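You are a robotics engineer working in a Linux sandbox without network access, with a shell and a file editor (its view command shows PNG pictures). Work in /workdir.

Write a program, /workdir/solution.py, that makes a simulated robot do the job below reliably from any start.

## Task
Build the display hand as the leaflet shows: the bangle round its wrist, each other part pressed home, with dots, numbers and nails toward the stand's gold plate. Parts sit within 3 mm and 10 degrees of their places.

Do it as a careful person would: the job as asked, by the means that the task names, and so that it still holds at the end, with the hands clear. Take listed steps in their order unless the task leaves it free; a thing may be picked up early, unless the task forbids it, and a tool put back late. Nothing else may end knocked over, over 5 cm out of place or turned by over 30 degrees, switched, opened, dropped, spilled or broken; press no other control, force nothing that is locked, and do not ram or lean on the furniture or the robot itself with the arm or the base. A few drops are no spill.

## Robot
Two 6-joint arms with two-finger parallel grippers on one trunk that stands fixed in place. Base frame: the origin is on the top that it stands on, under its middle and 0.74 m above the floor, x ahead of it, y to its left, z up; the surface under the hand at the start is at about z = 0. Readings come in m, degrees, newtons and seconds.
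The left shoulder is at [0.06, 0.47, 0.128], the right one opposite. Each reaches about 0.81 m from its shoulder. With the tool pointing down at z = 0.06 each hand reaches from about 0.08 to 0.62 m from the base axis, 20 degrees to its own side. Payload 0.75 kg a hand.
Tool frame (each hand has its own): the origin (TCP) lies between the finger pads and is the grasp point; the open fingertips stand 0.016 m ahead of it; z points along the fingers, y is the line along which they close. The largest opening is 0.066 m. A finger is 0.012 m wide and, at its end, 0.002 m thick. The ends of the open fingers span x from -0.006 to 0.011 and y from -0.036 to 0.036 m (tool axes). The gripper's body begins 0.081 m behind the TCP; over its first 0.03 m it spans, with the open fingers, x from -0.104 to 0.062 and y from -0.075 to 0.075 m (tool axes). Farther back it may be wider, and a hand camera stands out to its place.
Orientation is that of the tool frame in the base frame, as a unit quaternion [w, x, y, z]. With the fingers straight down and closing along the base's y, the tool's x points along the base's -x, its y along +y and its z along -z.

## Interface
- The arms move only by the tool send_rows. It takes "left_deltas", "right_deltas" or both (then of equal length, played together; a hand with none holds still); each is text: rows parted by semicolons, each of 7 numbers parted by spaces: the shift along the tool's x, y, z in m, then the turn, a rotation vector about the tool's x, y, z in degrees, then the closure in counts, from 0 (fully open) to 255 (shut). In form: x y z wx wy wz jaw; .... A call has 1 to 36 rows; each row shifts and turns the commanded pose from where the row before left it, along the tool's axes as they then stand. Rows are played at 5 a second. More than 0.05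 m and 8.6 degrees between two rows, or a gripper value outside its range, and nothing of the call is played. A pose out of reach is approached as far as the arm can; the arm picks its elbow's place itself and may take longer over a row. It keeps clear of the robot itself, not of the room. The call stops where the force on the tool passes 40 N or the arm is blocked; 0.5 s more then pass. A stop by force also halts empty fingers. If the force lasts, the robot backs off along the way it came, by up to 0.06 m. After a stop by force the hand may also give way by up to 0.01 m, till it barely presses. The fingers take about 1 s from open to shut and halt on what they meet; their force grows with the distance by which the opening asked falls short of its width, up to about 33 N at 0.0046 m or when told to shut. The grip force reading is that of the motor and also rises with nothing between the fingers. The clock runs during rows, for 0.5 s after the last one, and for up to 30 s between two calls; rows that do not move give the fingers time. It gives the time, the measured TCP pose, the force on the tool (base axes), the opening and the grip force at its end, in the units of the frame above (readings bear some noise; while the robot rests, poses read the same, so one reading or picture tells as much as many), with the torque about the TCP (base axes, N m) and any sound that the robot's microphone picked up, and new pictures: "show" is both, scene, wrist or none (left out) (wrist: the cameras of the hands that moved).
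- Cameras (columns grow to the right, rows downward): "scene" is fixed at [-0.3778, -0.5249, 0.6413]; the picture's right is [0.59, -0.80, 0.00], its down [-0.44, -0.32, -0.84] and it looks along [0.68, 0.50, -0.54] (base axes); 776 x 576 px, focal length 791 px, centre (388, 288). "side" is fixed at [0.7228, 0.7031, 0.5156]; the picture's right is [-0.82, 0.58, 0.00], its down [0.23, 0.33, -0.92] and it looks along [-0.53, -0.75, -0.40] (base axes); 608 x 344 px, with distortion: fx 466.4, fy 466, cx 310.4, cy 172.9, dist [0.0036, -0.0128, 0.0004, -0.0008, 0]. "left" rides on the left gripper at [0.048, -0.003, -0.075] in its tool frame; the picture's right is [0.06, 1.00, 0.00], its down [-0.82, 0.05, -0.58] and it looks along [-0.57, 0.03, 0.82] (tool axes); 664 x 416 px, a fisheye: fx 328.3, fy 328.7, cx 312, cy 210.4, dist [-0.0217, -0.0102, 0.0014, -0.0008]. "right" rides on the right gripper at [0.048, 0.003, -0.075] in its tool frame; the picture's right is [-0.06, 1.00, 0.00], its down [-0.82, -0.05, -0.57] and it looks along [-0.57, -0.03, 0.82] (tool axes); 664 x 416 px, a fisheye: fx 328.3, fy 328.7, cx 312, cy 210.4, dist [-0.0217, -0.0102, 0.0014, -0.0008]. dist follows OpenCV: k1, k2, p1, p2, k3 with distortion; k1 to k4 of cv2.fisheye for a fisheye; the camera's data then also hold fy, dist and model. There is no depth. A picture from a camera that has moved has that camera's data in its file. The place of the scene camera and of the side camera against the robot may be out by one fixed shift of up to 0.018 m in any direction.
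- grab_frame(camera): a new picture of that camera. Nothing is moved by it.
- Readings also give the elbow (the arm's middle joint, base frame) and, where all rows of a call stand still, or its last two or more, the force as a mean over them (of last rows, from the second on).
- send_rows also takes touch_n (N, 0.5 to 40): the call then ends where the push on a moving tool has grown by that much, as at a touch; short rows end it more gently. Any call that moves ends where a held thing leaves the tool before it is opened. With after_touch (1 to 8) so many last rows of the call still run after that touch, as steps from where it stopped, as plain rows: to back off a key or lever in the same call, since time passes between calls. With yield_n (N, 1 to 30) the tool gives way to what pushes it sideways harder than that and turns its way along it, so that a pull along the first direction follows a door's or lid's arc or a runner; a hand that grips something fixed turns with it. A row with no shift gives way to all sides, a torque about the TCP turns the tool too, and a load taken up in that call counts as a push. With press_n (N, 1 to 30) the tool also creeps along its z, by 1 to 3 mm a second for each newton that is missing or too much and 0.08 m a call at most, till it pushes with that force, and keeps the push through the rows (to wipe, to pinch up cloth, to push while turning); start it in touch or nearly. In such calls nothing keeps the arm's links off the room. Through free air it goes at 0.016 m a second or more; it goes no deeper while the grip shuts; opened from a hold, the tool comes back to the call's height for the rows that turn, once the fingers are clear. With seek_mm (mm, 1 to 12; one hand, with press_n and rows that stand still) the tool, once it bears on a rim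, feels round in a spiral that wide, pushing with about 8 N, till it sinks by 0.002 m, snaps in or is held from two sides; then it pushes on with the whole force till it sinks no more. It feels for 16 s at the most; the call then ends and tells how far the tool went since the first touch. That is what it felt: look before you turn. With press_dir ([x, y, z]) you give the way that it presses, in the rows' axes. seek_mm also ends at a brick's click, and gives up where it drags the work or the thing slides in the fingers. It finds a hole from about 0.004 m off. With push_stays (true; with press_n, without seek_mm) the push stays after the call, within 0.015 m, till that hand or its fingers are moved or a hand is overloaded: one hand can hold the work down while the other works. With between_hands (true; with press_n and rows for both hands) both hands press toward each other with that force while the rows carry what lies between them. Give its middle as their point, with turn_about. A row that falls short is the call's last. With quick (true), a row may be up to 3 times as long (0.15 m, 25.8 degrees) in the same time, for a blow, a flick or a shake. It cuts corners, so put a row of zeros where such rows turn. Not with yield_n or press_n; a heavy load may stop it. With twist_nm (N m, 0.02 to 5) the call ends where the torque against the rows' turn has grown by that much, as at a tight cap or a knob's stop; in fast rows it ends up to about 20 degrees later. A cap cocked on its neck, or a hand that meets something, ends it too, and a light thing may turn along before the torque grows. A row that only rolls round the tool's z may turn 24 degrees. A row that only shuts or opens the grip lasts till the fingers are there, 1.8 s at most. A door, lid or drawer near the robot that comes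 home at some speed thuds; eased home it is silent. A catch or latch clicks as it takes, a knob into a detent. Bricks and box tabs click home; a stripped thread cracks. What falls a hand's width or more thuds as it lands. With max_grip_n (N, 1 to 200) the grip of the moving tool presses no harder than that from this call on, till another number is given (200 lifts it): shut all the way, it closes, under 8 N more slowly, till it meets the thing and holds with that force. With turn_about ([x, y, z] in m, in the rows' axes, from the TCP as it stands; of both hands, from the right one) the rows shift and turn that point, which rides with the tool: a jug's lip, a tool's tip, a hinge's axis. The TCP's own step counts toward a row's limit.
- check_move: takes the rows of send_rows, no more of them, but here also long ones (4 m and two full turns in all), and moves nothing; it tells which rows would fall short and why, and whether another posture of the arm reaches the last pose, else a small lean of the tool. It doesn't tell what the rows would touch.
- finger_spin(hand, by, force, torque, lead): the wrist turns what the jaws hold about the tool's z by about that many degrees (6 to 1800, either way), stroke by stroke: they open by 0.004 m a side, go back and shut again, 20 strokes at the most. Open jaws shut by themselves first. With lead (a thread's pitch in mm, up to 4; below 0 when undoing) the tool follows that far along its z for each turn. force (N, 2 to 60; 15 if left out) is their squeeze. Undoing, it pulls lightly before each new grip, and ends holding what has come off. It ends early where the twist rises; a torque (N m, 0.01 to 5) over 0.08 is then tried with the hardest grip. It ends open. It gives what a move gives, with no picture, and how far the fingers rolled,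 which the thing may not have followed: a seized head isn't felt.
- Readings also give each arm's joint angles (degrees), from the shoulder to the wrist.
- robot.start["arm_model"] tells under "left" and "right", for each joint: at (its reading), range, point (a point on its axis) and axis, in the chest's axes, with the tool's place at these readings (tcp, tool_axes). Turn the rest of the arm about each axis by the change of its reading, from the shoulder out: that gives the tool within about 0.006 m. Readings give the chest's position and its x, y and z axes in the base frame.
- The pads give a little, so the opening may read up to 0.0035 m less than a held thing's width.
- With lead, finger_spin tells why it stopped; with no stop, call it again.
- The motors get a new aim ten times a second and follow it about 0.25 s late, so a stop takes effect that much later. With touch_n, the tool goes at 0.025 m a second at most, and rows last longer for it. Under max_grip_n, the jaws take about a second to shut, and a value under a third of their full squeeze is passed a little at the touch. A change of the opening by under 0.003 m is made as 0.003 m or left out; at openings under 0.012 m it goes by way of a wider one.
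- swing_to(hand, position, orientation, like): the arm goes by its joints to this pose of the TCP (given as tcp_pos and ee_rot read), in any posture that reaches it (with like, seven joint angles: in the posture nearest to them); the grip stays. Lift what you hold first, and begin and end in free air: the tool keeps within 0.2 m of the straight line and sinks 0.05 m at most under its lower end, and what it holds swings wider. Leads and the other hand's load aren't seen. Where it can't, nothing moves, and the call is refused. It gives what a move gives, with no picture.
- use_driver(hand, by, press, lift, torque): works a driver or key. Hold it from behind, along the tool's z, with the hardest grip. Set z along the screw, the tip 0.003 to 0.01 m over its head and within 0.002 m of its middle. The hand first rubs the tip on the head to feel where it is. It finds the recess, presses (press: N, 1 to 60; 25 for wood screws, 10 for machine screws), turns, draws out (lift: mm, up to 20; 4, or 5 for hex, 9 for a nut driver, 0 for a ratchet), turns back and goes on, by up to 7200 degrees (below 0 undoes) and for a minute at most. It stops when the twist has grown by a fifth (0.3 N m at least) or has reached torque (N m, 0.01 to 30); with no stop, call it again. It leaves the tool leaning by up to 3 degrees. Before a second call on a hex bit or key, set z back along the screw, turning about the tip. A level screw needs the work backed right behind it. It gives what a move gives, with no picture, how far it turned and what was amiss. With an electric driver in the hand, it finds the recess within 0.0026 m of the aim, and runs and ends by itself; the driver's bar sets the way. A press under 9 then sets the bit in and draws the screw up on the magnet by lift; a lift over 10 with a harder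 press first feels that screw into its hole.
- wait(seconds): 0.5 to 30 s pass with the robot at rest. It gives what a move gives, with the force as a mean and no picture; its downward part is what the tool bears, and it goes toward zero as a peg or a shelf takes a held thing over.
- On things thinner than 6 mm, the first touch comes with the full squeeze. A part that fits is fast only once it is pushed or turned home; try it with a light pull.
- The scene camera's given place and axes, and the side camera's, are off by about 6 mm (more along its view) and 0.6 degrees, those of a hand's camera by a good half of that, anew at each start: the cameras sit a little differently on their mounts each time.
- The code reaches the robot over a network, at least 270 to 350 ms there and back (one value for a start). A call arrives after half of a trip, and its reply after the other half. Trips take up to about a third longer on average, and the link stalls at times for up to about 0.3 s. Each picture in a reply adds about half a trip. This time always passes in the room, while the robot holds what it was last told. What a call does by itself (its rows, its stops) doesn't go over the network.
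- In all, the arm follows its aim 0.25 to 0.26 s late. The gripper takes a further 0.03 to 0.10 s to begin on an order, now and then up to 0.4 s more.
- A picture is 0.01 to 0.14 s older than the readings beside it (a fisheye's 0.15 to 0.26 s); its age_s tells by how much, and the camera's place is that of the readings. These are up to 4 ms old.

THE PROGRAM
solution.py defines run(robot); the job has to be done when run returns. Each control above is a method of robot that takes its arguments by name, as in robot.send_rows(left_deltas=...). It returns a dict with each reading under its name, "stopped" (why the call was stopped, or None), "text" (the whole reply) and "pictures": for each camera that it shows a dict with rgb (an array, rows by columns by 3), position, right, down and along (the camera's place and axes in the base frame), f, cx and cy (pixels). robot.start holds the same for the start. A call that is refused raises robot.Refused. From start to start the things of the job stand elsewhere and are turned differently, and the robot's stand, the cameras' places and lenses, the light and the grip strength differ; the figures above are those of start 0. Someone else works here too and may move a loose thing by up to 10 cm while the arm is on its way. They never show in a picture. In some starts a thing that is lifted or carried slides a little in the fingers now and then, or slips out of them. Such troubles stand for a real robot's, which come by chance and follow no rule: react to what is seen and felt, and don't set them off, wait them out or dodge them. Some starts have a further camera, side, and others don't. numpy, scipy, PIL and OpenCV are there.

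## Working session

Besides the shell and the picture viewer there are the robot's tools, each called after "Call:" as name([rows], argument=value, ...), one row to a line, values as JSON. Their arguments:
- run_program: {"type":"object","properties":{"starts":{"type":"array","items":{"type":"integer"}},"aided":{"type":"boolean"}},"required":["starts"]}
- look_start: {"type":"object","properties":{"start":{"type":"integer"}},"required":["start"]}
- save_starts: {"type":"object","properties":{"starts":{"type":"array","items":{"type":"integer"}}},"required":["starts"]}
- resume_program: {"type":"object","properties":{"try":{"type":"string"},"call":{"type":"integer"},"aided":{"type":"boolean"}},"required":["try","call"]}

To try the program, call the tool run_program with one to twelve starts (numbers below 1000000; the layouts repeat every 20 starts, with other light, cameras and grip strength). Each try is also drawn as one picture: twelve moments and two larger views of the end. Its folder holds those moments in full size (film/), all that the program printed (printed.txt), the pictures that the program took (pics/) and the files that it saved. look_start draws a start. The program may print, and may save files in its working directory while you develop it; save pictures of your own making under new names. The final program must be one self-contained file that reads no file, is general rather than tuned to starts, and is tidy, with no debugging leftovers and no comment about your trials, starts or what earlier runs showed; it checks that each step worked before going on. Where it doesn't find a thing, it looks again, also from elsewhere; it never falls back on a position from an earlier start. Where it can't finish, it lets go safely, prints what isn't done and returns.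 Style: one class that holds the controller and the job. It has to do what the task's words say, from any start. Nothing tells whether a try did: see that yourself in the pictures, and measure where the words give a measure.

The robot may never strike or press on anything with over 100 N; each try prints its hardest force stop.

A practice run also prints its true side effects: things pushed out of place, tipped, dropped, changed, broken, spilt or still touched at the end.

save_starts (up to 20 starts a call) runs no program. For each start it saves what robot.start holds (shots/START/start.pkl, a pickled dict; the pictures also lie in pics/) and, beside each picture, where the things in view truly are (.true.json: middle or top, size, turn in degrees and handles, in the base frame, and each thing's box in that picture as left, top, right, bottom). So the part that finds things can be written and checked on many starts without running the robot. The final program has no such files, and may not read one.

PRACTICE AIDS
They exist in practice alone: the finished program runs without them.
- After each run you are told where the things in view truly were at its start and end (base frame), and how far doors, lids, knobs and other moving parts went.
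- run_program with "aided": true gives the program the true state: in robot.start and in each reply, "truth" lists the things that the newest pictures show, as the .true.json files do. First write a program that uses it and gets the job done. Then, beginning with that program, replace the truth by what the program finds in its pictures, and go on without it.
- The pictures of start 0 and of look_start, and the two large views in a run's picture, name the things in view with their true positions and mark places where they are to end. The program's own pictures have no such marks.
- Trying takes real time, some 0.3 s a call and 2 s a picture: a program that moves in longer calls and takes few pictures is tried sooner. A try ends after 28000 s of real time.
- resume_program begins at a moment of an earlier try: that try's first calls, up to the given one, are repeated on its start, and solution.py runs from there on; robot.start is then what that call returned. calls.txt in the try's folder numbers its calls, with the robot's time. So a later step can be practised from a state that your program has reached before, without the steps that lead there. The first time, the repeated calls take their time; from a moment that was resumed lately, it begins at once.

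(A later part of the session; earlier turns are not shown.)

```bash
cd /workdir && cat src/b_models.py
```

```text
# ---------------------------------------------------------------- shapes, in mm
# Every part has its origin on its seat, z up, its front toward -y and the thumb's side toward -x.

# How an edge shows, going outward: the weight of any change, then of more light, warmth and red.
CUES = np.array([[1, 0, 0, 0], [0, 1, 0, 0], [0, -1, 0, 0], [0, 0, 1, 0], [0, 0, -1, 0],
                 [0, 0, 0.7, 0.7], [0.5, 0, -0.5, -0.5]])
ANY, DARK, BRIGHT, PALE, WARM, GREEN, SKIN = range(7)
UNSEEN = -1

# A finger's length, its radii from foot to top, its nail tip's radius and its socket on the palm.
DIGITS = {
    "thumb": (30, (9.34, 8.91, 9.18, 8.47), 8.3, (-56, 0, 46)),
    "little": (34, (7.03, 6.74, 6.92, 6.41), 6.33, (31.5, 0, 84)),
    "index": (44, (7.95, 7.64, 7.96, 7.37), 7.22, (-31.5, 0, 84)),
    "ring": (50, (7.78, 7.42, 7.68, 7.06), 6.96, (10.5, 0, 84)),
    "middle": (57, (8.29, 7.96, 8.17, 7.56), 7.35, (-10.5, 0, 84)),
}
# Colours as warmth and redness, and the colour of each finger's nail on the leaflet.
TINTS = {"black": (0.03, 0.01), "skin": (0.33, 0.05), "jade": (-0.17, -0.55), "red": (0.9, 0.85),
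         "pink": (0.25, 0.58), "gold": (0.68, -0.32), "purple": (-0.15, 0.9), "teal": (-0.48, -0.52)}
POLISH = {"thumb": "red", "index": "pink", "middle": "gold", "ring": "purple", "little": "teal"}


def oval(z, a, b=None, power=2.0, x=0.0, y=0.0, corners=32):
    angle = np.arange(corners) * 2 * np.pi / corners
    circle = np.c_[np.cos(angle), np.sin(angle)]
    flat = np.sign(circle) * np.abs(circle) ** (2 / power) * (a, b or a) + (x, y)
    return np.c_[flat, np.full(corners, z)]


def oblong(z, a, b=None, x=0.0, y=0.0):
    flat = np.array([[1, 1], [-1, 1], [-1, -1], [1, -1]]) * (a, b or a) + (x, y)
    return np.c_[flat, np.full(4, z)]


def hull_of(points, skin=False, floor=0.0):
    planes = ConvexHull(points, qhull_options="QJ").equations
    middle = (points.min(0) + points.max(0)) / 2
    return Record(planes=planes[np.unique(planes.round(3), axis=0, return_index=True)[1]],
                  corners=points, middle=middle, skin=skin, floor=floor,
                  radius=np.linalg.norm(points - middle, axis=1).max())


def loft(rings, cue, top=UNSEEN, foot=None, closed=False):
    """The mesh edges of a body skinned over a stack of rings; cue tells how its outline shows."""
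    rings = np.array(rings, float) * MM
    size = rings.shape[1]
    ahead = np.roll(rings, -1, 1)
    faces = unit(np.cross(ahead[1:] - rings[:-1], rings[1:] - ahead[:-1]))
    lid = np.tile([0.0, 0.0, 1.0], (1, size, 1))
    bands = np.r_[faces[-1:], faces, faces[:1]] if closed else np.r_[-lid, faces, lid]
    start, end, one, other = (np.concatenate(pair).reshape(-1, 3) for pair in (
        (rings, rings[:-1]), (ahead, rings[1:]), (bands[:-1], np.roll(faces, 1, 1)),
        (bands[1:], faces)))
    outline, crease = np.full(len(start), cue), np.full(len(start), UNSEEN)
    outline[:size] = cue if foot is None else foot
    crease[(len(rings) - 1) * size:len(rings) * size] = top
    blocks = [rings[:, np.arange(k, k + 5) % size] for k in range(0, size, 4)] if closed else [rings]
    return Record(start=start, end=end, one=one, other=other, out=one + other, outline=outline,
                  crease=crease, hulls=[hull_of(block.reshape(-1, 3), cue == SKIN) for block in blocks])


def lines(start, end, out, facing, cue):
    """Edges drawn on a face, seen from the side that it is facing."""
    count = len(start)
    facing = np.tile(np.array(facing, float), (count, 1))
    return Record(start=np.array(start) * MM, end=np.array(end) * MM, one=facing, other=facing,
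                  out=np.array(out, float), outline=np.full(count, UNSEEN),
                  crease=np.full(count, cue), hulls=[])


def patch(ring, cue):
    ahead = np.roll(ring, -1, 0)
    return lines(ring, ahead, np.cross(ahead - ring, (0, 0, 1)), (0, 0, 1), cue)


def big_peg(z):
    peg = loft([oblong(z, 10.16, 6.15), oblong(z + 14.3, 10.16, 6.15), oblong(z + 16, 8.9, 5.1)],
               BRIGHT, foot=UNSEEN)
    peg.outline[12:16] = UNSEEN
    return peg


def shape_of(*pieces):
    shape = Record(**{key: np.concatenate([getattr(piece, key) for piece in pieces]) for key in
                      ("start", "end", "one", "other", "out", "outline", "crease")})
    shape.piece = np.concatenate([np.full(len(p.start), i) for i, p in enumerate(pieces)])
    shape.hulls = [(i, hull) for i, piece in enumerate(pieces) for hull in piece.hulls]
    points = np.concatenate([shape.start + share * (shape.end - shape.start)
                             for share in (0, 0.25, 0.5, 0.75)])
    shape.cloud = points[np.unique((points / (3 * MM)).round(), axis=0, return_index=True)[1]]
    return shape


def stand_shape():
    body = [oval(z, 78.4 - inset, 56 - inset, 2.95, corners=64)
            for z, inset in ((0, 0.8), (15.4, 0), (17, 1.5), (18, 4))]
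    return shape_of(loft(body, DARK), big_peg(18), patch(oblong(18.15, 22.5, 5.6, y=-46.8), WARM))


def wrist_shape():
    body = [oval(z, a, b, 2.25, corners=40)
            for z, a, b in ((0, 27.8, 20.95), (20, 25.95, 19.2), (40, 26.2, 19.1))]
    return shape_of(loft(body, SKIN, top=BRIGHT), big_peg(40))


def bangle_shape():
    rings = [oval(6 + 6.1 * np.sin(a), 33.85 + 4.37 * np.cos(a) - 2.49 * np.sin(a) ** 2, corners=40)
             for a in np.linspace(-np.pi, np.pi, 13)]
    return shape_of(loft(rings, GREEN, closed=True))


def palm_shape():
    body = [oval(z, a, b, power, corners=40) for z, a, b, power in (
        (0, 25.7, 19, 2.33), (10, 29.4, 18.8, 2.33), (22, 34.8, 17.7, 2.57), (36, 38.7, 16, 2.81),
        (50, 41.1, 14.35, 2.81), (66, 42, 12.5, 3.8), (84, 42, 10.2, 4.74))]
    ball = [oval(z, a, b, x=x) for z, a, b, x in (
        (12, 14.2, 14.2, -27.1), (20, 16.5, 15, -35), (28, 17, 14, -43.2), (37, 13.9, 11.9, -52.1),
        (46, 10.3, 10.3, -56))]
    sockets = [patch(oblong(z - 0.4, 3.95, 3.15, x=x), DARK) for *_, (x, _, z) in DIGITS.values()]
    return shape_of(loft(body, SKIN, top=ANY), loft(ball, SKIN, top=ANY), *sockets)


def finger_shape(length, radii):
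    body = [oval(length * k / 3, radius) for k, radius in enumerate(radii)]
    upper = [oblong(length + z, 3.2 - inset, 2.35 - inset) for z, inset in ((0, 0), (6.1, 0), (7.6, 0.85))]
    lower = [oblong(-10.7, 3.6, 2.8), oblong(0, 3.7, 2.9)]
    return shape_of(loft(body, SKIN, top=ANY), loft(upper, PALE, foot=UNSEEN), loft(lower, UNSEEN))


def nail_shape(radius):
    body = [oval(0, radius - 0.1)] + [oval(12.3 + 10.5 * np.sin(a), radius * np.cos(a))
                                      for a in np.linspace(0, 1.5, 7)]
    plate = [oval(z, radius * wide, 2.05 * thick, y=1.5 - radius, corners=16) for z, wide, thick in
             zip(np.linspace(8.4, 34, 5), (0.41, 0.79, 0.74, 0.58, 0.05), (0.6, 1, 1, 0.8, 0.2))]
    return shape_of(loft(body, SKIN), loft(plate, ANY))


# The gripper in its tool frame. A jaw's sections: z, then x from and to, y from and to past the opening.
JAW = ((15.9, -2.8, 6.9, 0, 1.8), (-10, -12.3, 12.1, 2.6, 13.3), (-40, -23.3, 20, 5.7, 27),
       (-81, -30, 30, 5.7, 35))
PINCH = np.array([2.0, 0.0, 13.0]) * MM
TIPS = np.array([2.0, 0.0, 15.9]) * MM
EXTREMES = np.array([(0, 0, 16), (0, 75, -81), (0, -75, -81), (-104, 0, -95), (70, 0, -70)]) * MM


def jaw_edges(width):
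    """Tip, inner and outer edge of both jaws, as the hand's camera sees them."""
    half = width / MM / 2
    start = np.array([[5, half, 15.9], [-3.4, half + 0.2, 14.2], [11.3, half + 11.5, -6.1]])
    end = np.array([[-0.8, half, 15.9], [-21.2, half + 5.1, -34.4], [7.2, half + 2.4, 14.6]])
    out = np.array([[0, -1, 0], [0, -1, 0], [1, 1, 1]])
    return shape_of(*(lines(start * flip, end * flip, out * flip, (0, 0, 0), DARK)
                      for flip in ((1, 1, 1), (1, -1, 1))))


def jaw_shadow(width, side):
    """A jaw's outline with a rim round it, for leaving it out of the picture."""
    corners = np.array([[-30, 6.6, -62], [-3.2, -0.6, 16.5], [7.6, -0.6, 16.5], [7.6, 2.2, 16.5],
                        [12.8, 14, -9.5], [14, 24, -23], [20, 90, -52], [-10, 90, -90]])
    return (corners + (0, width / MM / 2, 0)) * (1, side, 1) * MM


def gripper_hulls(width):
    half = width / MM / 2
    jaw = np.array([(x, half + y, z) for z, *span in JAW for x in span[:2] for y in span[2:]])
    boxes = [np.array(list(product(*span)), float) for span in (
        ((-104, 62), (-75, 75), (-170, -81)), ((30, 70), (-25, 25), (-90, -62)))]
    return ([hull_of(points * MM) for points in (jaw, jaw * (1, -1, 1))]
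            + [hull_of(points * MM, floor=12 * MM) for points in boxes])


def mark_of(centre, size, beside, facing, cue, strength):
    """A mark that tells a part's front: points on it and on either side of it."""
    points = np.array(list(product(*[np.linspace(-1, 1, 5)] * 3))) * size + centre
    return Record(points=np.array([points, points + beside, points - beside]) * MM,
                  facing=np.array(facing), cue=cue, strength=strength)


def part_list():
    """For each part: its looks, what it goes on and where, how deep, and where it is pinched."""
    parts = {}

    def add(name, kind, shape, tint, spots, mark, floor, host=None, seat=(0, 0, 0), depth=0,
            pinches=(), width=0):
        parts[name] = Record(
            kind=kind, shape=shape, tint=np.array(TINTS[tint]), spots=np.array(spots) * MM, mark=mark,
            floor=floor * MM, host=host, seat=frame(np.array(seat) * MM), depth=depth * MM,
            pinches=np.array(pinches) * MM, width=width * MM)

    add("stand", "stand", stand_shape(), "black", oval(18, 62, 32, corners=8),
        mark_of((0, -46.8, 18), (7, 3, 0), (33, 0, 0), (0, 0, 1), WARM, 0.13), 0)
    add("wrist", "wrist", wrist_shape(), "skin", oval(30, 19, 12, corners=6),
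        mark_of((0, -19.6, 28), (2, 0, 2), (9, 0, 0), (0, -1, 0), WARM, 0.13), 4,
        "stand", (0, 0, 18), 16, [(0, 0, 45.5)], 12.3)
    add("bangle", "bangle", bangle_shape(), "jade", oval(6, 33.85, corners=8), None, 4,
        "stand", (0, 0, 18), 56, [(0, 33.85, 7.8), (0, -33.85, 7.8)], 8.7)
    add("palm", "palm", palm_shape(), "skin", [(0, 0, 20), (-25, 0, 60), (25, 0, 60), (-48, 0, 33)],
        None, 4, "wrist", (0, 0, 40), 16, [(0, 0, 72)], 24)
    for name, (length, radii, _, socket) in DIGITS.items():
        add(name, "finger", finger_shape(length, radii), "skin", [(0, 0, 3), (0, 0, length / 3)],
            mark_of((0, -radii[0] + 0.4, 8), (2.5, 0, 2.8), (0, 0, 6.3), (0, -1, 0), DARK, 0.07), 17,
            "palm", socket, 11, [(0, 0, length - 9), (0, 0, length - 5)], 2 * radii[3] + 0.3)
    for name, (length, _, radius, _) in DIGITS.items():
        add(name + " nail", "nail", nail_shape(radius), POLISH[name],
            [(x, 1 - radius, z) for x in (-1.5, 1.5) for z in (22, 27)], None, 4,
            name, (0, 0, length), 8, [(0, 0, 5), (0, 0, 6.5)], 2 * radius + 0.2)
    return parts


def rests_of(part, fallen):
    """The poses in which a part may stand, or lie if it has fallen, seen from the table beneath it."""
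    turns = {"stand": range(0, 360, 15), "wrist": range(0, 180, 20), "palm": range(0, 360, 15),
             "nail": range(0, 360, 45)}.get(part.kind, [90])
    heights = (2 * MM, 16 * MM, 55 * MM) if fallen and part.kind == "bangle" else [part.floor]
    rests = [upright(0, 0, height, turn * DEG) for height, turn in product(heights, turns)]
    if fallen and part.kind in ("wrist", "nail"):
        height, rolls = (23 * MM, [0]) if part.kind == "wrist" else (part.width / 2 + 2 * MM, (0, 70, -70, 180))
        rests += [upright(0, 0, height, turn * DEG) @ frame(turn=(np.pi / 2, 0, 0)) @ upright(0, 0, 0, roll * DEG)
                  for turn, roll in product(range(0, 360, 20), rolls)]
    return rests


def grasps_of(part, pose):
    """How the jaws may hold a part that is at a pose: how awkward that is, their pose on it, their width."""
    if not stands(pose):
        pinch, width = (48 * MM, 20.3 * MM) if part.kind == "wrist" else (8 * MM, part.width)
        above = np.arctan2(pose[2, 1], pose[2, 0])
        for tilt in (56, 61, -48, -53):
            way = pointing(above + np.pi * (tilt > 0), tilt * DEG)
            yield abs(tilt) / 30, frame((0, 0, pinch)) @ way @ frame(-PINCH), width
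        return
    azimuths = range(0, 360, 15) if part.kind in ("finger", "nail") else (0, 180)
    rolls = (0, -7, 7) if part.kind == "palm" else (0,)
    for pinch, azimuth, tilt, roll in product(part.pinches, azimuths, (0, 6, 12, 19, 26, 34), rolls):
        awkward = ((tilt - 4) / 16) ** 2 + abs(roll) / 3 + (pinch[2] - part.pinches[0, 2]) / (5 * MM)
        if part.kind == "bangle":
            roll = -20 * np.sign(pinch[1]) * np.cos(azimuth * DEG)
        way = pointing(azimuth * DEG, tilt * DEG, roll * DEG)
        yield awkward, frame(pinch) @ way @ frame(-PINCH), part.width
```

```bash
cd /workdir && cat src/c_vision.py src/d_misc.py
```

```text
# ---------------------------------------------------------------- pictures

def view_of(picture):
    rgb = cv2.GaussianBlur(picture["rgb"].astype(np.float32), (0, 0), 0.7)
    red, green, blue = np.moveaxis(rgb, 2, 0)
    light = 0.3 * red + 0.5 * green + 0.2 * blue
    tones = np.dstack([light, (red - blue) / (light + 15), (red - 2 * green + blue) / (light + 15)])
    soft = cv2.GaussianBlur(tones, (0, 0), 2)
    scale = np.dstack([2 / (soft[..., 0] + 25), np.full(light.shape + (2,), 2.0)]).astype(np.float32)
    return Record(
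        rgb=rgb, tones=tones, slopes=[np.gradient(soft, axis=axis) * scale for axis in (1, 0)],
        focal=np.array([picture["f"], picture["fy"]]), bend=np.array(picture["dist"][:4]),
        centre=np.array([picture["cx"], picture["cy"]]), size=np.array(light.shape[::-1]),
        hidden=np.zeros(light.shape, np.uint8))


def project(view, points):
    """Fisheye pixels of points in the camera's frame."""
    aside = np.maximum(np.hypot(points[..., 0], points[..., 1]), 1e-9)
    angle = np.arctan2(aside, points[..., 2])
    bent = angle * np.polyval(np.r_[view.bend[::-1], 1], np.minimum(angle ** 2, 2))
    return points[..., :2] * (bent / aside)[..., None] * view.focal + view.centre


def rays_of(view, pixels):
    flat = (np.asarray(pixels, float) - view.centre) / view.focal
    angle = bent = np.maximum(np.linalg.norm(flat, axis=-1, keepdims=True), 1e-9)
    for _ in range(8):
        angle = bent / np.polyval(np.r_[view.bend[::-1], 1], angle ** 2)
    return np.concatenate([flat * np.sin(angle) / bent, np.cos(angle)], -1)


def lookup(image, pixels):
    return cv2.remap(image, np.asarray(pixels, np.float32), None, cv2.INTER_LINEAR,
                     borderMode=cv2.BORDER_REPLICATE)


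def in_sight(view, pixels):
    column, row = np.moveaxis(np.clip(pixels.round().astype(int), 0, view.size - 1), -1, 0)
    return (np.all((pixels > 3) & (pixels < view.size - 4), -1) & (view.hidden[row, column] == 0)
            & (np.linalg.norm(pixels - view.centre, axis=-1) < 330))


def pierced(hull, eye, points):
    """For the rays from an eye through points: how far past each one they enter a convex body."""
    length = np.linalg.norm(points - eye, axis=1)
    rays = (points - eye) / length[:, None]
    toward = hull.middle - eye
    past = np.full(len(points), np.inf)
    near = toward @ toward - (rays @ toward) ** 2 < (hull.radius + MM) ** 2
    if near.any():
        rate = rays[near] @ hull.planes[:, :3].T
        at = (0.4 * MM - hull.planes @ np.r_[eye, 1]) / np.where(rate == 0, 1e-9, rate)
        enter, leave = np.where(rate < 0, at, -1).max(1), np.where(rate >= 0, at, 9).min(1)
        past[near] = np.where((enter < leave) & (leave > 0), enter - length[near], np.inf)
    return past


def showing(shape, pose, others, points, piece, skin):
    """Which points of a shape are neither hidden nor, being skin, seen against more skin."""
    clear = np.ones(len(points), bool)
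    for other, place in [(shape, pose)] + others:
        back = inverse(place)
        local = apply(back @ pose, points)
        for number, hull in other.hulls:
            past = pierced(hull, back[:3, 3], local)
            lost = (past < -2 * MM) | (past < 1) & skin & hull.skin
            clear &= ~lost | (other is shape) & (piece == number)
    return clear


def outline(view, shape, pose, others, gap=3.0):
    """Points along those edges of a shape that the camera sees, a gap of pixels apart."""
    sight = inverse(pose)[:3, 3] - shape.start
    one, other = (np.sum(normal * sight, 1) >= 0 for normal in (shape.one, shape.other))
    cue = np.where(one != other, shape.outline, UNSEEN)
    cue = np.where((cue == UNSEEN) & (one | other), shape.crease, cue)
    edge = np.flatnonzero(cue != UNSEEN)
    ends = project(view, apply(pose, [shape.start[edge], shape.end[edge]]))
    length = np.minimum(np.linalg.norm(ends[1] - ends[0], axis=1), 400)
    marks = np.arange(gap / 2, length.sum(), gap)
    index = np.searchsorted(length.cumsum(), marks)
    edge, share = edge[index], (length.cumsum()[index] - marks) / length[index]
    along = shape.end[edge] - shape.start[edge]
    points = shape.end[edge] - share[:, None] * along
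    keep = in_sight(view, project(view, apply(pose, points)))
    keep[keep] = showing(shape, pose, others, points[keep], shape.piece[edge[keep]],
                         cue[edge[keep]] == SKIN)
    out = shape.out[edge]
    crease = (one & other)[edge] & np.any(shape.one != shape.other, 1)[edge]
    out[crease] = shape.one[edge[crease]] * (1, 1, 0)
    return Record(points=points[keep], along=along[keep], out=out[keep], cue=cue[edge[keep]])


def drawn(view, edges, pose):
    """The edge points' pixels, their outward normals and their motion with a step of the pose."""
    points = apply(pose, edges.points)
    pixels = project(view, points)
    rates = np.stack([project(view, points + 1e-5 * axis) - pixels for axis in pose[:3, :3].T], -1)
    rates /= 1e-5
    normals = unit(np.einsum("nij,nj->ni", rates, edges.along))[:, ::-1] * (1, -1)
    normals *= np.where(np.einsum("ni,nij,nj->n", normals, rates, edges.out) < 0, -1, 1)[:, None]
    return pixels, normals, np.concatenate([rates, np.cross(edges.points[:, None], rates)], -1)


def contrast(change, cue):
    """How well changes of tone (points by tries by 3) agree with each point's cue."""
    size = np.sqrt(np.square(change) @ np.array([1, 1, 3], np.float32))
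    return CUES[cue, :1] * size + np.einsum("nmk,nk->nm", change, CUES[cue, 1:])


def nearest_edges(view, pixels, normals, cue, reach):
    """For each point: how far along its normal the likeliest edge lies, and how clear that is."""
    steps = np.arange(-reach - 3, reach + 3.1, 0.5)
    line = pixels[:, None] + normals[:, None] * steps[:, None]
    tones = sum(lookup(view.tones, line + k * normals[:, None, ::-1] * (1, -1)) for k in (-1, 0, 1)) / 3
    change = 2 * gaussian_filter1d(tones, 1.5, axis=1, order=1)
    change[..., 0] /= uniform_filter1d(tones[..., 0], 9, axis=1) + 25
    fit = contrast(change, cue)
    before, here, after = fit[:, :-2], fit[:, 1:-1], fit[:, 2:]
    steps = steps[1:-1]
    peaks = (here >= before) & (here > after) & (here > 0) & (np.abs(steps) <= reach)
    score = np.sqrt(here * peaks) * np.exp(-0.5 * (steps / (0.8 * reach)) ** 2)
    best = np.arange(len(pixels)), score.argmax(1)
    bow = np.minimum(before + after - 2 * here, -1e-9)[best]
    offsets = steps[best[1]] + 0.5 * np.clip(0.5 * (before - after)[best] / bow, -1, 1)
    return offsets, np.clip((here[best] - 0.012) / 0.04, 0, 1) * peaks[best]


def evidence(view, drawing, cue, steps):
    """How well a drawn outline lies on edges after each of some small steps of its pose."""
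    pixels, normals, rates = drawing
    spots = (pixels[:, None] + np.swapaxes(rates @ steps.T, 1, 2)).astype(np.float32)
    change = sum(lookup(slope, spots) * part[:, None, None].astype(np.float32)
                 for slope, part in zip(view.slopes, normals.T))
    return np.tanh(np.maximum(contrast(change, cue), 0) / 0.05).mean(0)


def thinned(edges, most):
    few = slice(None, None, len(edges.cue) // most + 1)
    return Record(**{key: value[few] for key, value in vars(edges).items()})


def rough_fit(view, edges, pose, prior, spread):
    """The pose near this one whose outline lies best on edges, by a narrowing random search."""
    drawing = drawn(view, edges, pose)
    metric = np.einsum("nij,nik->jk", drawing[2], drawing[2]) / len(edges.cue)
    stiffness = np.linalg.inv(spread)
    random = np.random.default_rng(0)
    best = np.zeros((1, 6))
    for width in (60, 10, 5, 2.5):
        root = np.linalg.cholesky(np.linalg.inv(stiffness / 1.5 + metric / width ** 2))
        tries = np.r_[best, best[random.integers(len(best), size=400)]
                      + random.normal(size=(400, 6)) @ root.T]
        away = tries + step_to(prior, pose)
        cost = 0.004 * np.sum(away @ stiffness * away, 1) - evidence(view, drawing, edges.cue, tries)
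        best = tries[np.argsort(cost)[:16]]
    return moved(pose, best[0])


def fine_fit(view, edges, pose, prior, spread, reaches):
    """Pulls the outline onto the edges. It may also lie a little outside or inside them all round."""
    stiffness = np.linalg.inv(spread)
    swell = 0.0
    for reach in reaches:
        pixels, normals, rates = drawn(view, edges, pose)
        offsets, clear = nearest_edges(view, pixels + swell * normals, normals, edges.cue, reach)
        slope = np.c_[np.einsum("ni,nij->nj", normals, rates), np.ones(len(pixels))]
        offsets, step = offsets + swell, np.r_[np.zeros(6), swell]
        for scale in (reach, reach / 2, reach / 3):
            miss = offsets - slope @ step
            weight = clear / (1 + (miss / max(scale, 0.8)) ** 2) ** 2
            info, pull = (slope.T * weight) @ slope, (slope.T * weight) @ offsets
            info[6, 6] += 1 / 0.3 ** 2
            held = np.r_[stiffness @ step_to(prior, pose), 0]
            step = np.linalg.solve(info + np.pad(stiffness, (0, 1)), pull - held)
        fit = Record(
            at=pose, pose=moved(pose, step[:6]), count=len(pixels),
            info=info[:6, :6] - np.outer(info[6, :6], info[6, :6]) / info[6, 6],
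            pull=pull[:6] - info[6, :6] * pull[6] / info[6, 6],
            quality=np.mean(np.minimum(2 * clear, 1) * np.exp(-0.5 * (offsets - slope @ step) ** 2)))
        pose, swell = fit.pose, step[6]
    return fit


def match(view, shape, prior, spread, others):
    """Fits a shape's pose in the camera's frame to the picture; None if too little of it shows."""
    pose = prior
    edges = outline(view, shape, pose, others, 5.0)
    if len(edges.cue) < 8:
        return None
    rates = drawn(view, edges, pose)[2]
    if np.einsum("nij,jk,nik->n", rates, spread, rates).mean() > 3 ** 2:
        pose = rough_fit(view, thinned(edges, 80), pose, prior, spread)
    for reaches in ((5, 4), (3, 2, 2)):
        edges = outline(view, shape, pose, others)
        if len(edges.cue) < 12:
            return None
        fit = fine_fit(view, edges, pose, prior, spread, reaches)
        pose = fit.pose
    return fit


def colouring(view, part, points):
    """How like a part's own colour the picture is at points (spots by tries by 3) before the camera."""
    pixels = project(view, points)
    size = np.linalg.norm(part.tint)
    way = part.tint / size
    off = lookup(view.tones, pixels)[..., 1:] - part.tint
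    cast = 0.22 if part.kind == "stand" else 0.1  # its gloss takes on the light's colour
    off = np.hypot(off @ way / (cast + 0.4 * size), off @ (way[::-1] * (1, -1)) / (cast + 0.15 * size))
    return np.mean(np.exp(-0.5 * off ** 2) * in_sight(view, pixels), 0)


def marking(view, mark, pose):
    """How plainly a mark shows: above 1 if it is there. Where it is out of sight, 0.5."""
    points = apply(pose, mark.points)
    pixels = project(view, points)
    if not in_sight(view, pixels).all() or unit(points[0].mean(0)) @ pose[:3, :3] @ mark.facing > -0.3:
        return 0.5
    tones = lookup(view.tones, pixels)
    level = tones / (tones[0, :, 0].mean() + 25, 1, 1) @ CUES[mark.cue, 1:]
    return (np.median(level[1:], 1).min() - np.percentile(level[0], 20)) / mark.strength


def scan(view, camera, part, rests, centre, radius, count):
    """The likeliest poses of a part that is in one of its rests somewhere round a point."""
    size = np.ptp(part.shape.cloud[:, :2], axis=0).max()
    cell = 24 * MM if size < 30 * MM else 39 * MM
    shifts = np.array(list(product(*[np.linspace(-cell / 2, cell / 2, 13)] * 2, [0])))
    back, found = inverse(camera), []
    for x, y in product(np.arange(-radius, radius + cell / 2, cell), repeat=2):
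        for rest in rests if np.hypot(x, y) < radius + cell else []:
            place = shifted(rest, (centre[0] + x, centre[1] + y, 0))
            colour = colouring(view, part, apply(back, apply(place, part.spots)[:, None] + shifts))
            if colour.max() < 0.3:
                continue
            edges = thinned(outline(view, part.shape, back @ place, []), 60)
            if len(edges.cue) > 10:
                score = np.sqrt(colour) * evidence(view, drawn(view, edges, back @ place), edges.cue,
                                                   np.c_[shifts @ rest[:3, :3], 0 * shifts])
                found.append((score.max(), shifted(place, shifts[score.argmax()])))
    best = []
    for score, pose in sorted(found, key=lambda option: -option[0]):
        if len(best) < count and score > 0.2 and all(
                np.abs(step_to(pose, other) / ([cell / 2] * 3 + [1] * 3)).max() > 1 for other in best):
            best.append(pose)
    return best
# ---------------------------------------------------------------- readings and distances

def tool_reading(reply, hand):
    turn = Rotation.from_quat(np.roll(reply[hand + "_ee_rot"], -1))
    return frame(reply[hand + "_tcp_pos"], turn.as_rotvec())


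def camera_reading(picture):
    return from_axes([picture[key] for key in ("right", "down", "along")], picture["position"])


def clearance(pose, bulk, cloud):
    """The least distance of convex bodies at a pose from a cloud of points. Their height counts by
    half, as the trays' rims are not among the points."""
    least = 0.05
    for hull, place in bulk:
        place = pose @ place
        near = cloud[np.sum((cloud - apply(place, hull.middle)) ** 2, 1) < (hull.radius + least) ** 2]
        if len(near):
            depth = apply(inverse(place), near) @ hull.planes[:, :3].T + hull.planes[:, 3]
            least = min(least, depth.max(1).min())
        least = min(least, (apply(place, hull.corners)[:, 2].min() - hull.floor) / 2)
    return least
```

```bash
cd /workdir && sed -n 1,300p src/e_core.py
```

```text
# ---------------------------------------------------------------- the job

ROOM = 15 * MM
WOBBLE = doubt(0.4, 0.4, 0.4, 0.15, 0.15, 0.15)
SHAPE_ERROR = doubt(0.15, 0.15, 0.2, 0.25, 0.25, 0.4)
GAP = 6 * MM  # over a seat's mouth, where a part is lined up; it arrives twice as high
# The jaws' play on each side before the grip and after it.
SPARE = {"wrist": (7 * MM, 3 * MM), "bangle": (3.5 * MM, 2.2 * MM), "palm": (7 * MM, 4 * MM),
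         "finger": (6 * MM, 2.5 * MM), "nail": (6 * MM, 2.5 * MM)}
LIFT = 17 * MM
# Where a part is aimed, try after try: steps along its x and y, and a turn in degrees.
AIMS = ((0, 0, 0), (0, 0, 0), (-1, 0, 0), (1, 0, 0), (0, 0, 0), (0, 1, 0), (0, -1, 0), (0, 0, 6), (0, 0, -6))
UP = np.array([0.0, 0.0, 1.0])
U = np.array([MM] * 3 + [DEG] * 3)  #dbg
TRUNK = np.concatenate([oval(z, radius, x=x, corners=16) for z, radius, x in (
    (20, 47, 0), (50, 47, 0), (80, 40, 0), (110, 30, -5), (150, 25, -15), (190, 25, -25))]) * MM


class Builder:
    def __init__(self, robot):
        self.robot = robot
        self.parts = part_list()
        self.arms = {}
        self.nodes = {}
        self.cov = np.zeros((0, 0))
        self.found = set()
        self.last_seen = {}
        self.homes = {}  # where the parts were first found
        self.strayed = {}  # where parts were when they got lost
        self.bounds = np.array([0.35, 0.3, 0.35])  # of the work: ahead, to the left, to the right
        self.shunned = []  # poses of the jaws that have led to nothing
        self.misses = []  # places where the jaws have shut on nothing
        self.built = []
        self.move = self.load = None
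        self.snapped = False
        for hand in ("left", "right"):
            self.set_up(hand, robot.start)

    def set_up(self, hand, start):
        chain = chain_of(start, hand)
        arm = self.arm = self.arms[hand] = Record(
            hand=hand, side=1 if hand == "left" else -1, jaws=hand + " jaws", camera=hand + " camera",
            chain=chain, joints=chain.rest, before=chain.rest, bias=np.zeros(6), anchored=False,
            rising=LAG_RISING.copy(), falling=LAG_FALLING.copy(), opening=OPENING,
            mount=inverse(tool_reading(start, hand)) @ camera_reading(start["pictures"][hand]))
        self.place(hand + " base", None, chain.shoulder, doubt(4, 4, 2, 0.5, 0.5, 0.5))
        self.place(hand + " joints", hand + " base", None, np.diag(JOINT_ERROR ** 2))
        self.place(hand + " tool", hand + " joints", np.eye(4), WOBBLE)
        self.place(arm.camera, hand + " tool", arm.mount, doubt(3.5, 3.5, 3.5, 0.5, 0.5, 0.5))
        self.place(arm.jaws, hand + " tool", frame((1.05 * MM, 0.15 * MM, -0.27 * MM)),
                   doubt(0.4, 0.4, 0.4, 0.25, 0.25, 0.25))
        self.take_in(start)

    # ------------------------------------------------------------ where things are

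    def place(self, name, parent, pose, spread):
        """Enters a frame afresh, with its pose on its parent and the doubt about that."""
        if name not in self.nodes:
            self.nodes[name] = Record(slot=slice(len(self.cov), len(self.cov) + 6))
            self.cov = np.pad(self.cov, (0, 6))
        node = self.nodes[name]
        node.parent, node.pose = parent, pose
        self.cov[node.slot] = self.cov[:, node.slot] = 0
        self.cov[node.slot, node.slot] = spread

    def loosen(self, name, spread):
        slot = self.nodes[name].slot
        self.cov[slot, slot] += spread

    def trace(self, name):
        """A frame's pose in the room, and its steps for each unknown of the filter."""
        if name is None:
            return np.eye(4), np.zeros((6, len(self.cov)))
        node = self.nodes[name]
        pose, own = node.pose, np.eye(6)
        if pose is None:
            arm = self.arms[name.split()[0]]
            pose, own = forward(arm.chain, arm.joints + arm.bias)
        above, rates = self.trace(node.parent)
        rates = adjoint(inverse(pose)) @ rates
        rates[:, node.slot] += own
        return above @ pose, rates

    def between(self, origin, name):
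        """The same as seen from another frame."""
        (start, start_rates), (end, end_rates) = self.trace(origin), self.trace(name)
        pose = inverse(start) @ end
        return pose, end_rates - adjoint(inverse(pose)) @ start_rates

    def pose(self, name, origin=None):
        return self.between(origin, name)[0]

    def hang(self, name, parent):
        """Lets a frame ride on another one from now on."""
        node = self.nodes[name]
        change = np.eye(len(self.cov))
        node.pose, change[node.slot] = self.between(parent, name)
        node.parent = parent
        self.cov = change @ self.cov @ change.T

    def spin(self, name, angle):
        """Turns the frame of a thing that looks alike both ways about its own z."""
        node, turn = self.nodes[name], upright(0, 0, 0, angle)
        node.pose = node.pose @ turn
        self.cov[node.slot] = adjoint(inverse(turn)) @ self.cov[node.slot]
        self.cov[:, node.slot] = self.cov[:, node.slot] @ adjoint(inverse(turn)).T

    def fuse(self, origin, name, fit, error=SHAPE_ERROR):
        """Takes in a measurement of one frame's pose as seen from another."""
        done = np.zeros(len(self.cov))
        for _ in range(2):
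            pose, rates = self.between(origin, name)
            spread = rates @ self.cov @ rates.T + error
            gain = self.cov @ rates.T @ np.linalg.inv(np.eye(6) + fit.info @ spread)
            change = gain @ (fit.pull + fit.info @ (step_to(pose, fit.at) + rates @ done)) - done
            done += change
            for key, node in self.nodes.items():
                if node.pose is None:
                    self.arms[key.split()[0]].bias += change[node.slot]
                else:
                    node.pose = moved(node.pose, change[node.slot])
        self.cov -= gain @ fit.info @ rates @ self.cov
        self.cov = (self.cov + self.cov.T) / 2

    def known(self):
        """The parts whose places are known: those found, unless what they sit on is lost."""
        return [name for name in self.parts
                if name in self.found and ("stand" in self.found or name not in self.built)]

    # ------------------------------------------------------------ looking

    def photograph(self):
        arm = self.arm
        picture = self.robot.grab_frame(camera=arm.hand)["pictures"][arm.hand]
        self.stand_at(camera_reading(picture) @ inverse(arm.mount))
        view = view_of(picture)
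        view.camera = arm.camera
        self.dbg_view(view, picture)  #dbg
        fit = None if self.load else self.fitted(view, arm.jaws, shape=jaw_edges(arm.width))
        if fit is not None and fit.quality > 0.5:
            self.fuse(view.camera, arm.jaws, fit)
        jaws = self.pose(arm.jaws, view.camera)
        for side in (1, -1):
            corners = project(view, apply(jaws, jaw_shadow(arm.width, side)))
            cv2.fillPoly(view.hidden, [corners.round().astype(np.int32)], 1)
        arm.view = view
        return view

    def in_the_way(self, view, name):
        return [(self.parts[other].shape, self.pose(other, view.camera))
                for other in self.known() if other != name]

    def fitted(self, view, name, slack=0, shape=None):
        """Matches a thing where it is expected, allowing for some more doubt than the filter has."""
        pose, rates = self.between(view.camera, name)
        return match(view, shape or self.parts[name].shape, pose,
                     rates @ self.cov @ rates.T + SHAPE_ERROR + slack,
                     [] if shape else self.in_the_way(view, name))

    def slack(self, name):
        """How a loose thing may have shifted unnoticed: in the jaws, on its seat or on the table."""
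        parent = self.nodes[name].parent
        if parent is None:
            return levelled(self.pose(name), doubt(5, 5, 0.5, 0.5, 0.5, 5))
        if parent in self.parts:
            return doubt(3, 3, 3, 4, 4, 0) if name == "bangle" else doubt(0.3, 0.3, 4, 1, 1, 0)
        if self.parts[name].kind == "nail":
            return doubt(0.5, 0.5, 5, 1.5, 1.5, 1.5)
        if self.parts[name].kind == "finger":
            return doubt(0, 0, 5, 0, 0, 1.5) + self.in_jaws(name, doubt(0.5, 0.3, 0, 1, 4, 0))
        return self.in_jaws(name, doubt(3, 0.3, 4, 3 if name == "bangle" else 1, 7, 4))

    def in_jaws(self, name, spread):
        """A doubt given along the jaws' axes at their tips, as a doubt about the held part."""
        carry = adjoint(inverse(self.nodes[name].pose) @ frame(PINCH))
        return carry @ spread @ carry.T

    def see(self, view, name):
        """True if a part shows about where it is expected, False if not, None if it is out of sight."""
        fit = self.fitted(view, name)
        if fit is not None and fit.quality < 0.8 and (name not in self.built or name == "bangle"):
            other = self.fitted(view, name, self.slack(name))
            if other is not None and other.count > 35 and other.quality > max(fit.quality + 0.12, 0.58):
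                self.note('  shifted', name, '%.2f -> %.2f' % (fit.quality, other.quality), step_to(self.pose(name, view.camera), other.pose) / U)  #dbg
                self.loosen(name, self.slack(name))
                fit = other
        self.dbg_fit(view, name, fit)  #dbg
        if fit is not None and fit.quality > 0.5:
            self.fuse(view.camera, name, fit)
            return True
        return None if fit is None or fit.count < 30 else False

    def see_held(self, view, name):
        """Where a held part's foot doesn't stand out, the rest tells only how far up or down it is."""
        shape, pose = self.parts[name].shape, self.pose(name, view.camera)
        plain, whole = (len(outline(view, shape, pose, others).cue)
                        for others in (self.in_the_way(view, name), []))
        if plain >= 0.8 * whole:
            self.loosen(name, self.in_jaws(name, doubt(0.4, 0.1, 0.4, 0.3, 0.8, 0.4)))
            return self.see(view, name)
        fit = self.fitted(view, name, doubt(0, 0, 5, 0, 0, 0))
        self.dbg_fit(view, name, fit)  #dbg
        slid = step_to(pose, fit.pose)[2] if fit is not None and fit.quality > 0.55 else 0
        if abs(slid) > 1.8 * MM:
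            self.note('  slid', name, '%.1f' % (slid / MM))  #dbg
            self.nodes[name].pose = self.nodes[name].pose @ frame(UP * slid)
        return None

    def look(self, needed=None):
        """Updates all that the hand's camera sees, and returns the parts that fail to show."""
        view = self.photograph()
        absent = [name for name in self.known()
                  if (self.see_held if name == self.load else self.see)(view, name) is False]
        if needed in absent:
            self.lose(needed)
            self.found -= {name for name in absent if self.nodes[name].parent is None}
            raise RuntimeError(f"the {needed} is not where it was")
        return absent

    def lose(self, name):
        self.last_seen[name] = self.strayed[name] = self.pose(name)
        self.found.discard(name)
        if name == self.load:
            self.load = None

    # ------------------------------------------------------------ moving

    def stand_at(self, tool):
        """Notes the arm's pose. Part of its error is new after a move, the more the longer that was."""
        arm, node = self.arm, self.nodes[self.arm.hand + " tool"]
        joints = backward(arm.chain, inverse(arm.chain.shoulder) @ tool, arm.joints)
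        if joints is None:
            return
        kept = np.exp(-np.linalg.norm(joints - arm.before))
        node.pose = moved(np.eye(4), kept * step_to(np.eye(4), node.pose))
        self.cov[node.slot] *= kept
        self.cov[:, node.slot] *= kept
        self.cov[node.slot, node.slot] += (1 - kept ** 2) * WOBBLE
        arm.joints = arm.before = joints

    def take_in(self, reply):
        arm = self.arm
        arm.joints = np.array(reply[arm.hand + "_joint angles"])[JOINTS] * DEG
        arm.width = reply[arm.hand + "_width"]
        arm.force = np.array(reply[arm.hand + "_wrist_force"])
        self.snapped |= "snap" in (reply.get("heard") or "")
        self.stand_at(tool_reading(reply, arm.hand))
        if reply["stopped"] or not arm.anchored:
            arm.asked, arm.anchored = arm.joints, False
        if reply["stopped"] or reply.get("heard"): self.note('  !', (reply["stopped"] or '')[:90], reply.get("heard"), 'F', arm.force, 'w %.1f' % (arm.width / MM))  #dbg
        if self.load and arm.width < 0.4 * self.move.width:
            self.lose(self.load)
            raise RuntimeError("it slipped out of the jaws")

    def jaws_at(self, arm, joints):
        base, tool, jaws = (self.nodes[f"{arm.hand} {key}"].pose for key in ("base", "tool", "jaws"))
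        return base @ forward(arm.chain, joints + arm.bias)[0] @ tool @ jaws

    def joints_for(self, arm, pose, seed=None):
        """The readings at which the jaws truly stand at a pose; None if that is out of reach."""
        base, tool, jaws = (self.nodes[f"{arm.hand} {key}"].pose for key in ("base", "tool", "jaws"))
        joints = backward(arm.chain, inverse(base) @ pose @ inverse(tool @ jaws),
                          None if seed is None else seed + arm.bias)
        return None if joints is None else joints - arm.bias

    def reaches(self, arm, pose, seed=None):
        joints = self.joints_for(arm, pose, seed)
        return joints if allowed(arm.chain, joints) else None

    def anchor(self, asked):
        """Gives a joint command outright. Rows only add to it, and their small errors add up too."""
        arm = self.arm
        tool = arm.chain.shoulder @ forward(arm.chain, asked)[0]
        reply = self.robot.swing_to(
            hand=arm.hand, position=tool[:3, 3].tolist(), like=np.insert(asked / DEG, 2, 0).tolist(),
            orientation=np.roll(Rotation.from_matrix(tool[:3, :3]).as_quat(), 1).tolist())
        arm.asked, arm.anchored = asked, True
        self.take_in(reply)

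    def relaxed(self):
        """The command that just holds the arm where it is."""
        arm = self.arm
        return arm.joints + heft(arm.chain, arm.joints) * (arm.rising + arm.falling) / 2

    def send(self, commands, **options):
        """Plays joint commands as rows, with the jaws at the arm's opening."""
        arm = self.arm
        count = int(np.clip(round(255 * (1 - arm.opening / OPENING)), 0, 255))
        rows, last = [], forward(arm.chain, arm.asked)[0]
        for command in commands:
            step = step_to(last, forward(arm.chain, command)[0])
            pieces = int(max(np.linalg.norm(step[:3]) / 0.047, np.linalg.norm(step[3:]) / (8.2 * DEG)))
            for joints in np.linspace(arm.asked, command, pieces + 2)[1:]:
                tool = forward(arm.chain, joints)[0]
                step = step_to(last, tool) / [1, 1, 1, DEG, DEG, DEG]
                rows.append(" ".join(f"{value:.6f}" for value in step) + f" {count}")
                last = tool
            arm.asked = command
        for first in range(0, len(rows), 36):
            reply = self.robot.send_rows(**{arm.hand + "_deltas": "; ".join(rows[first:first + 36])},
```

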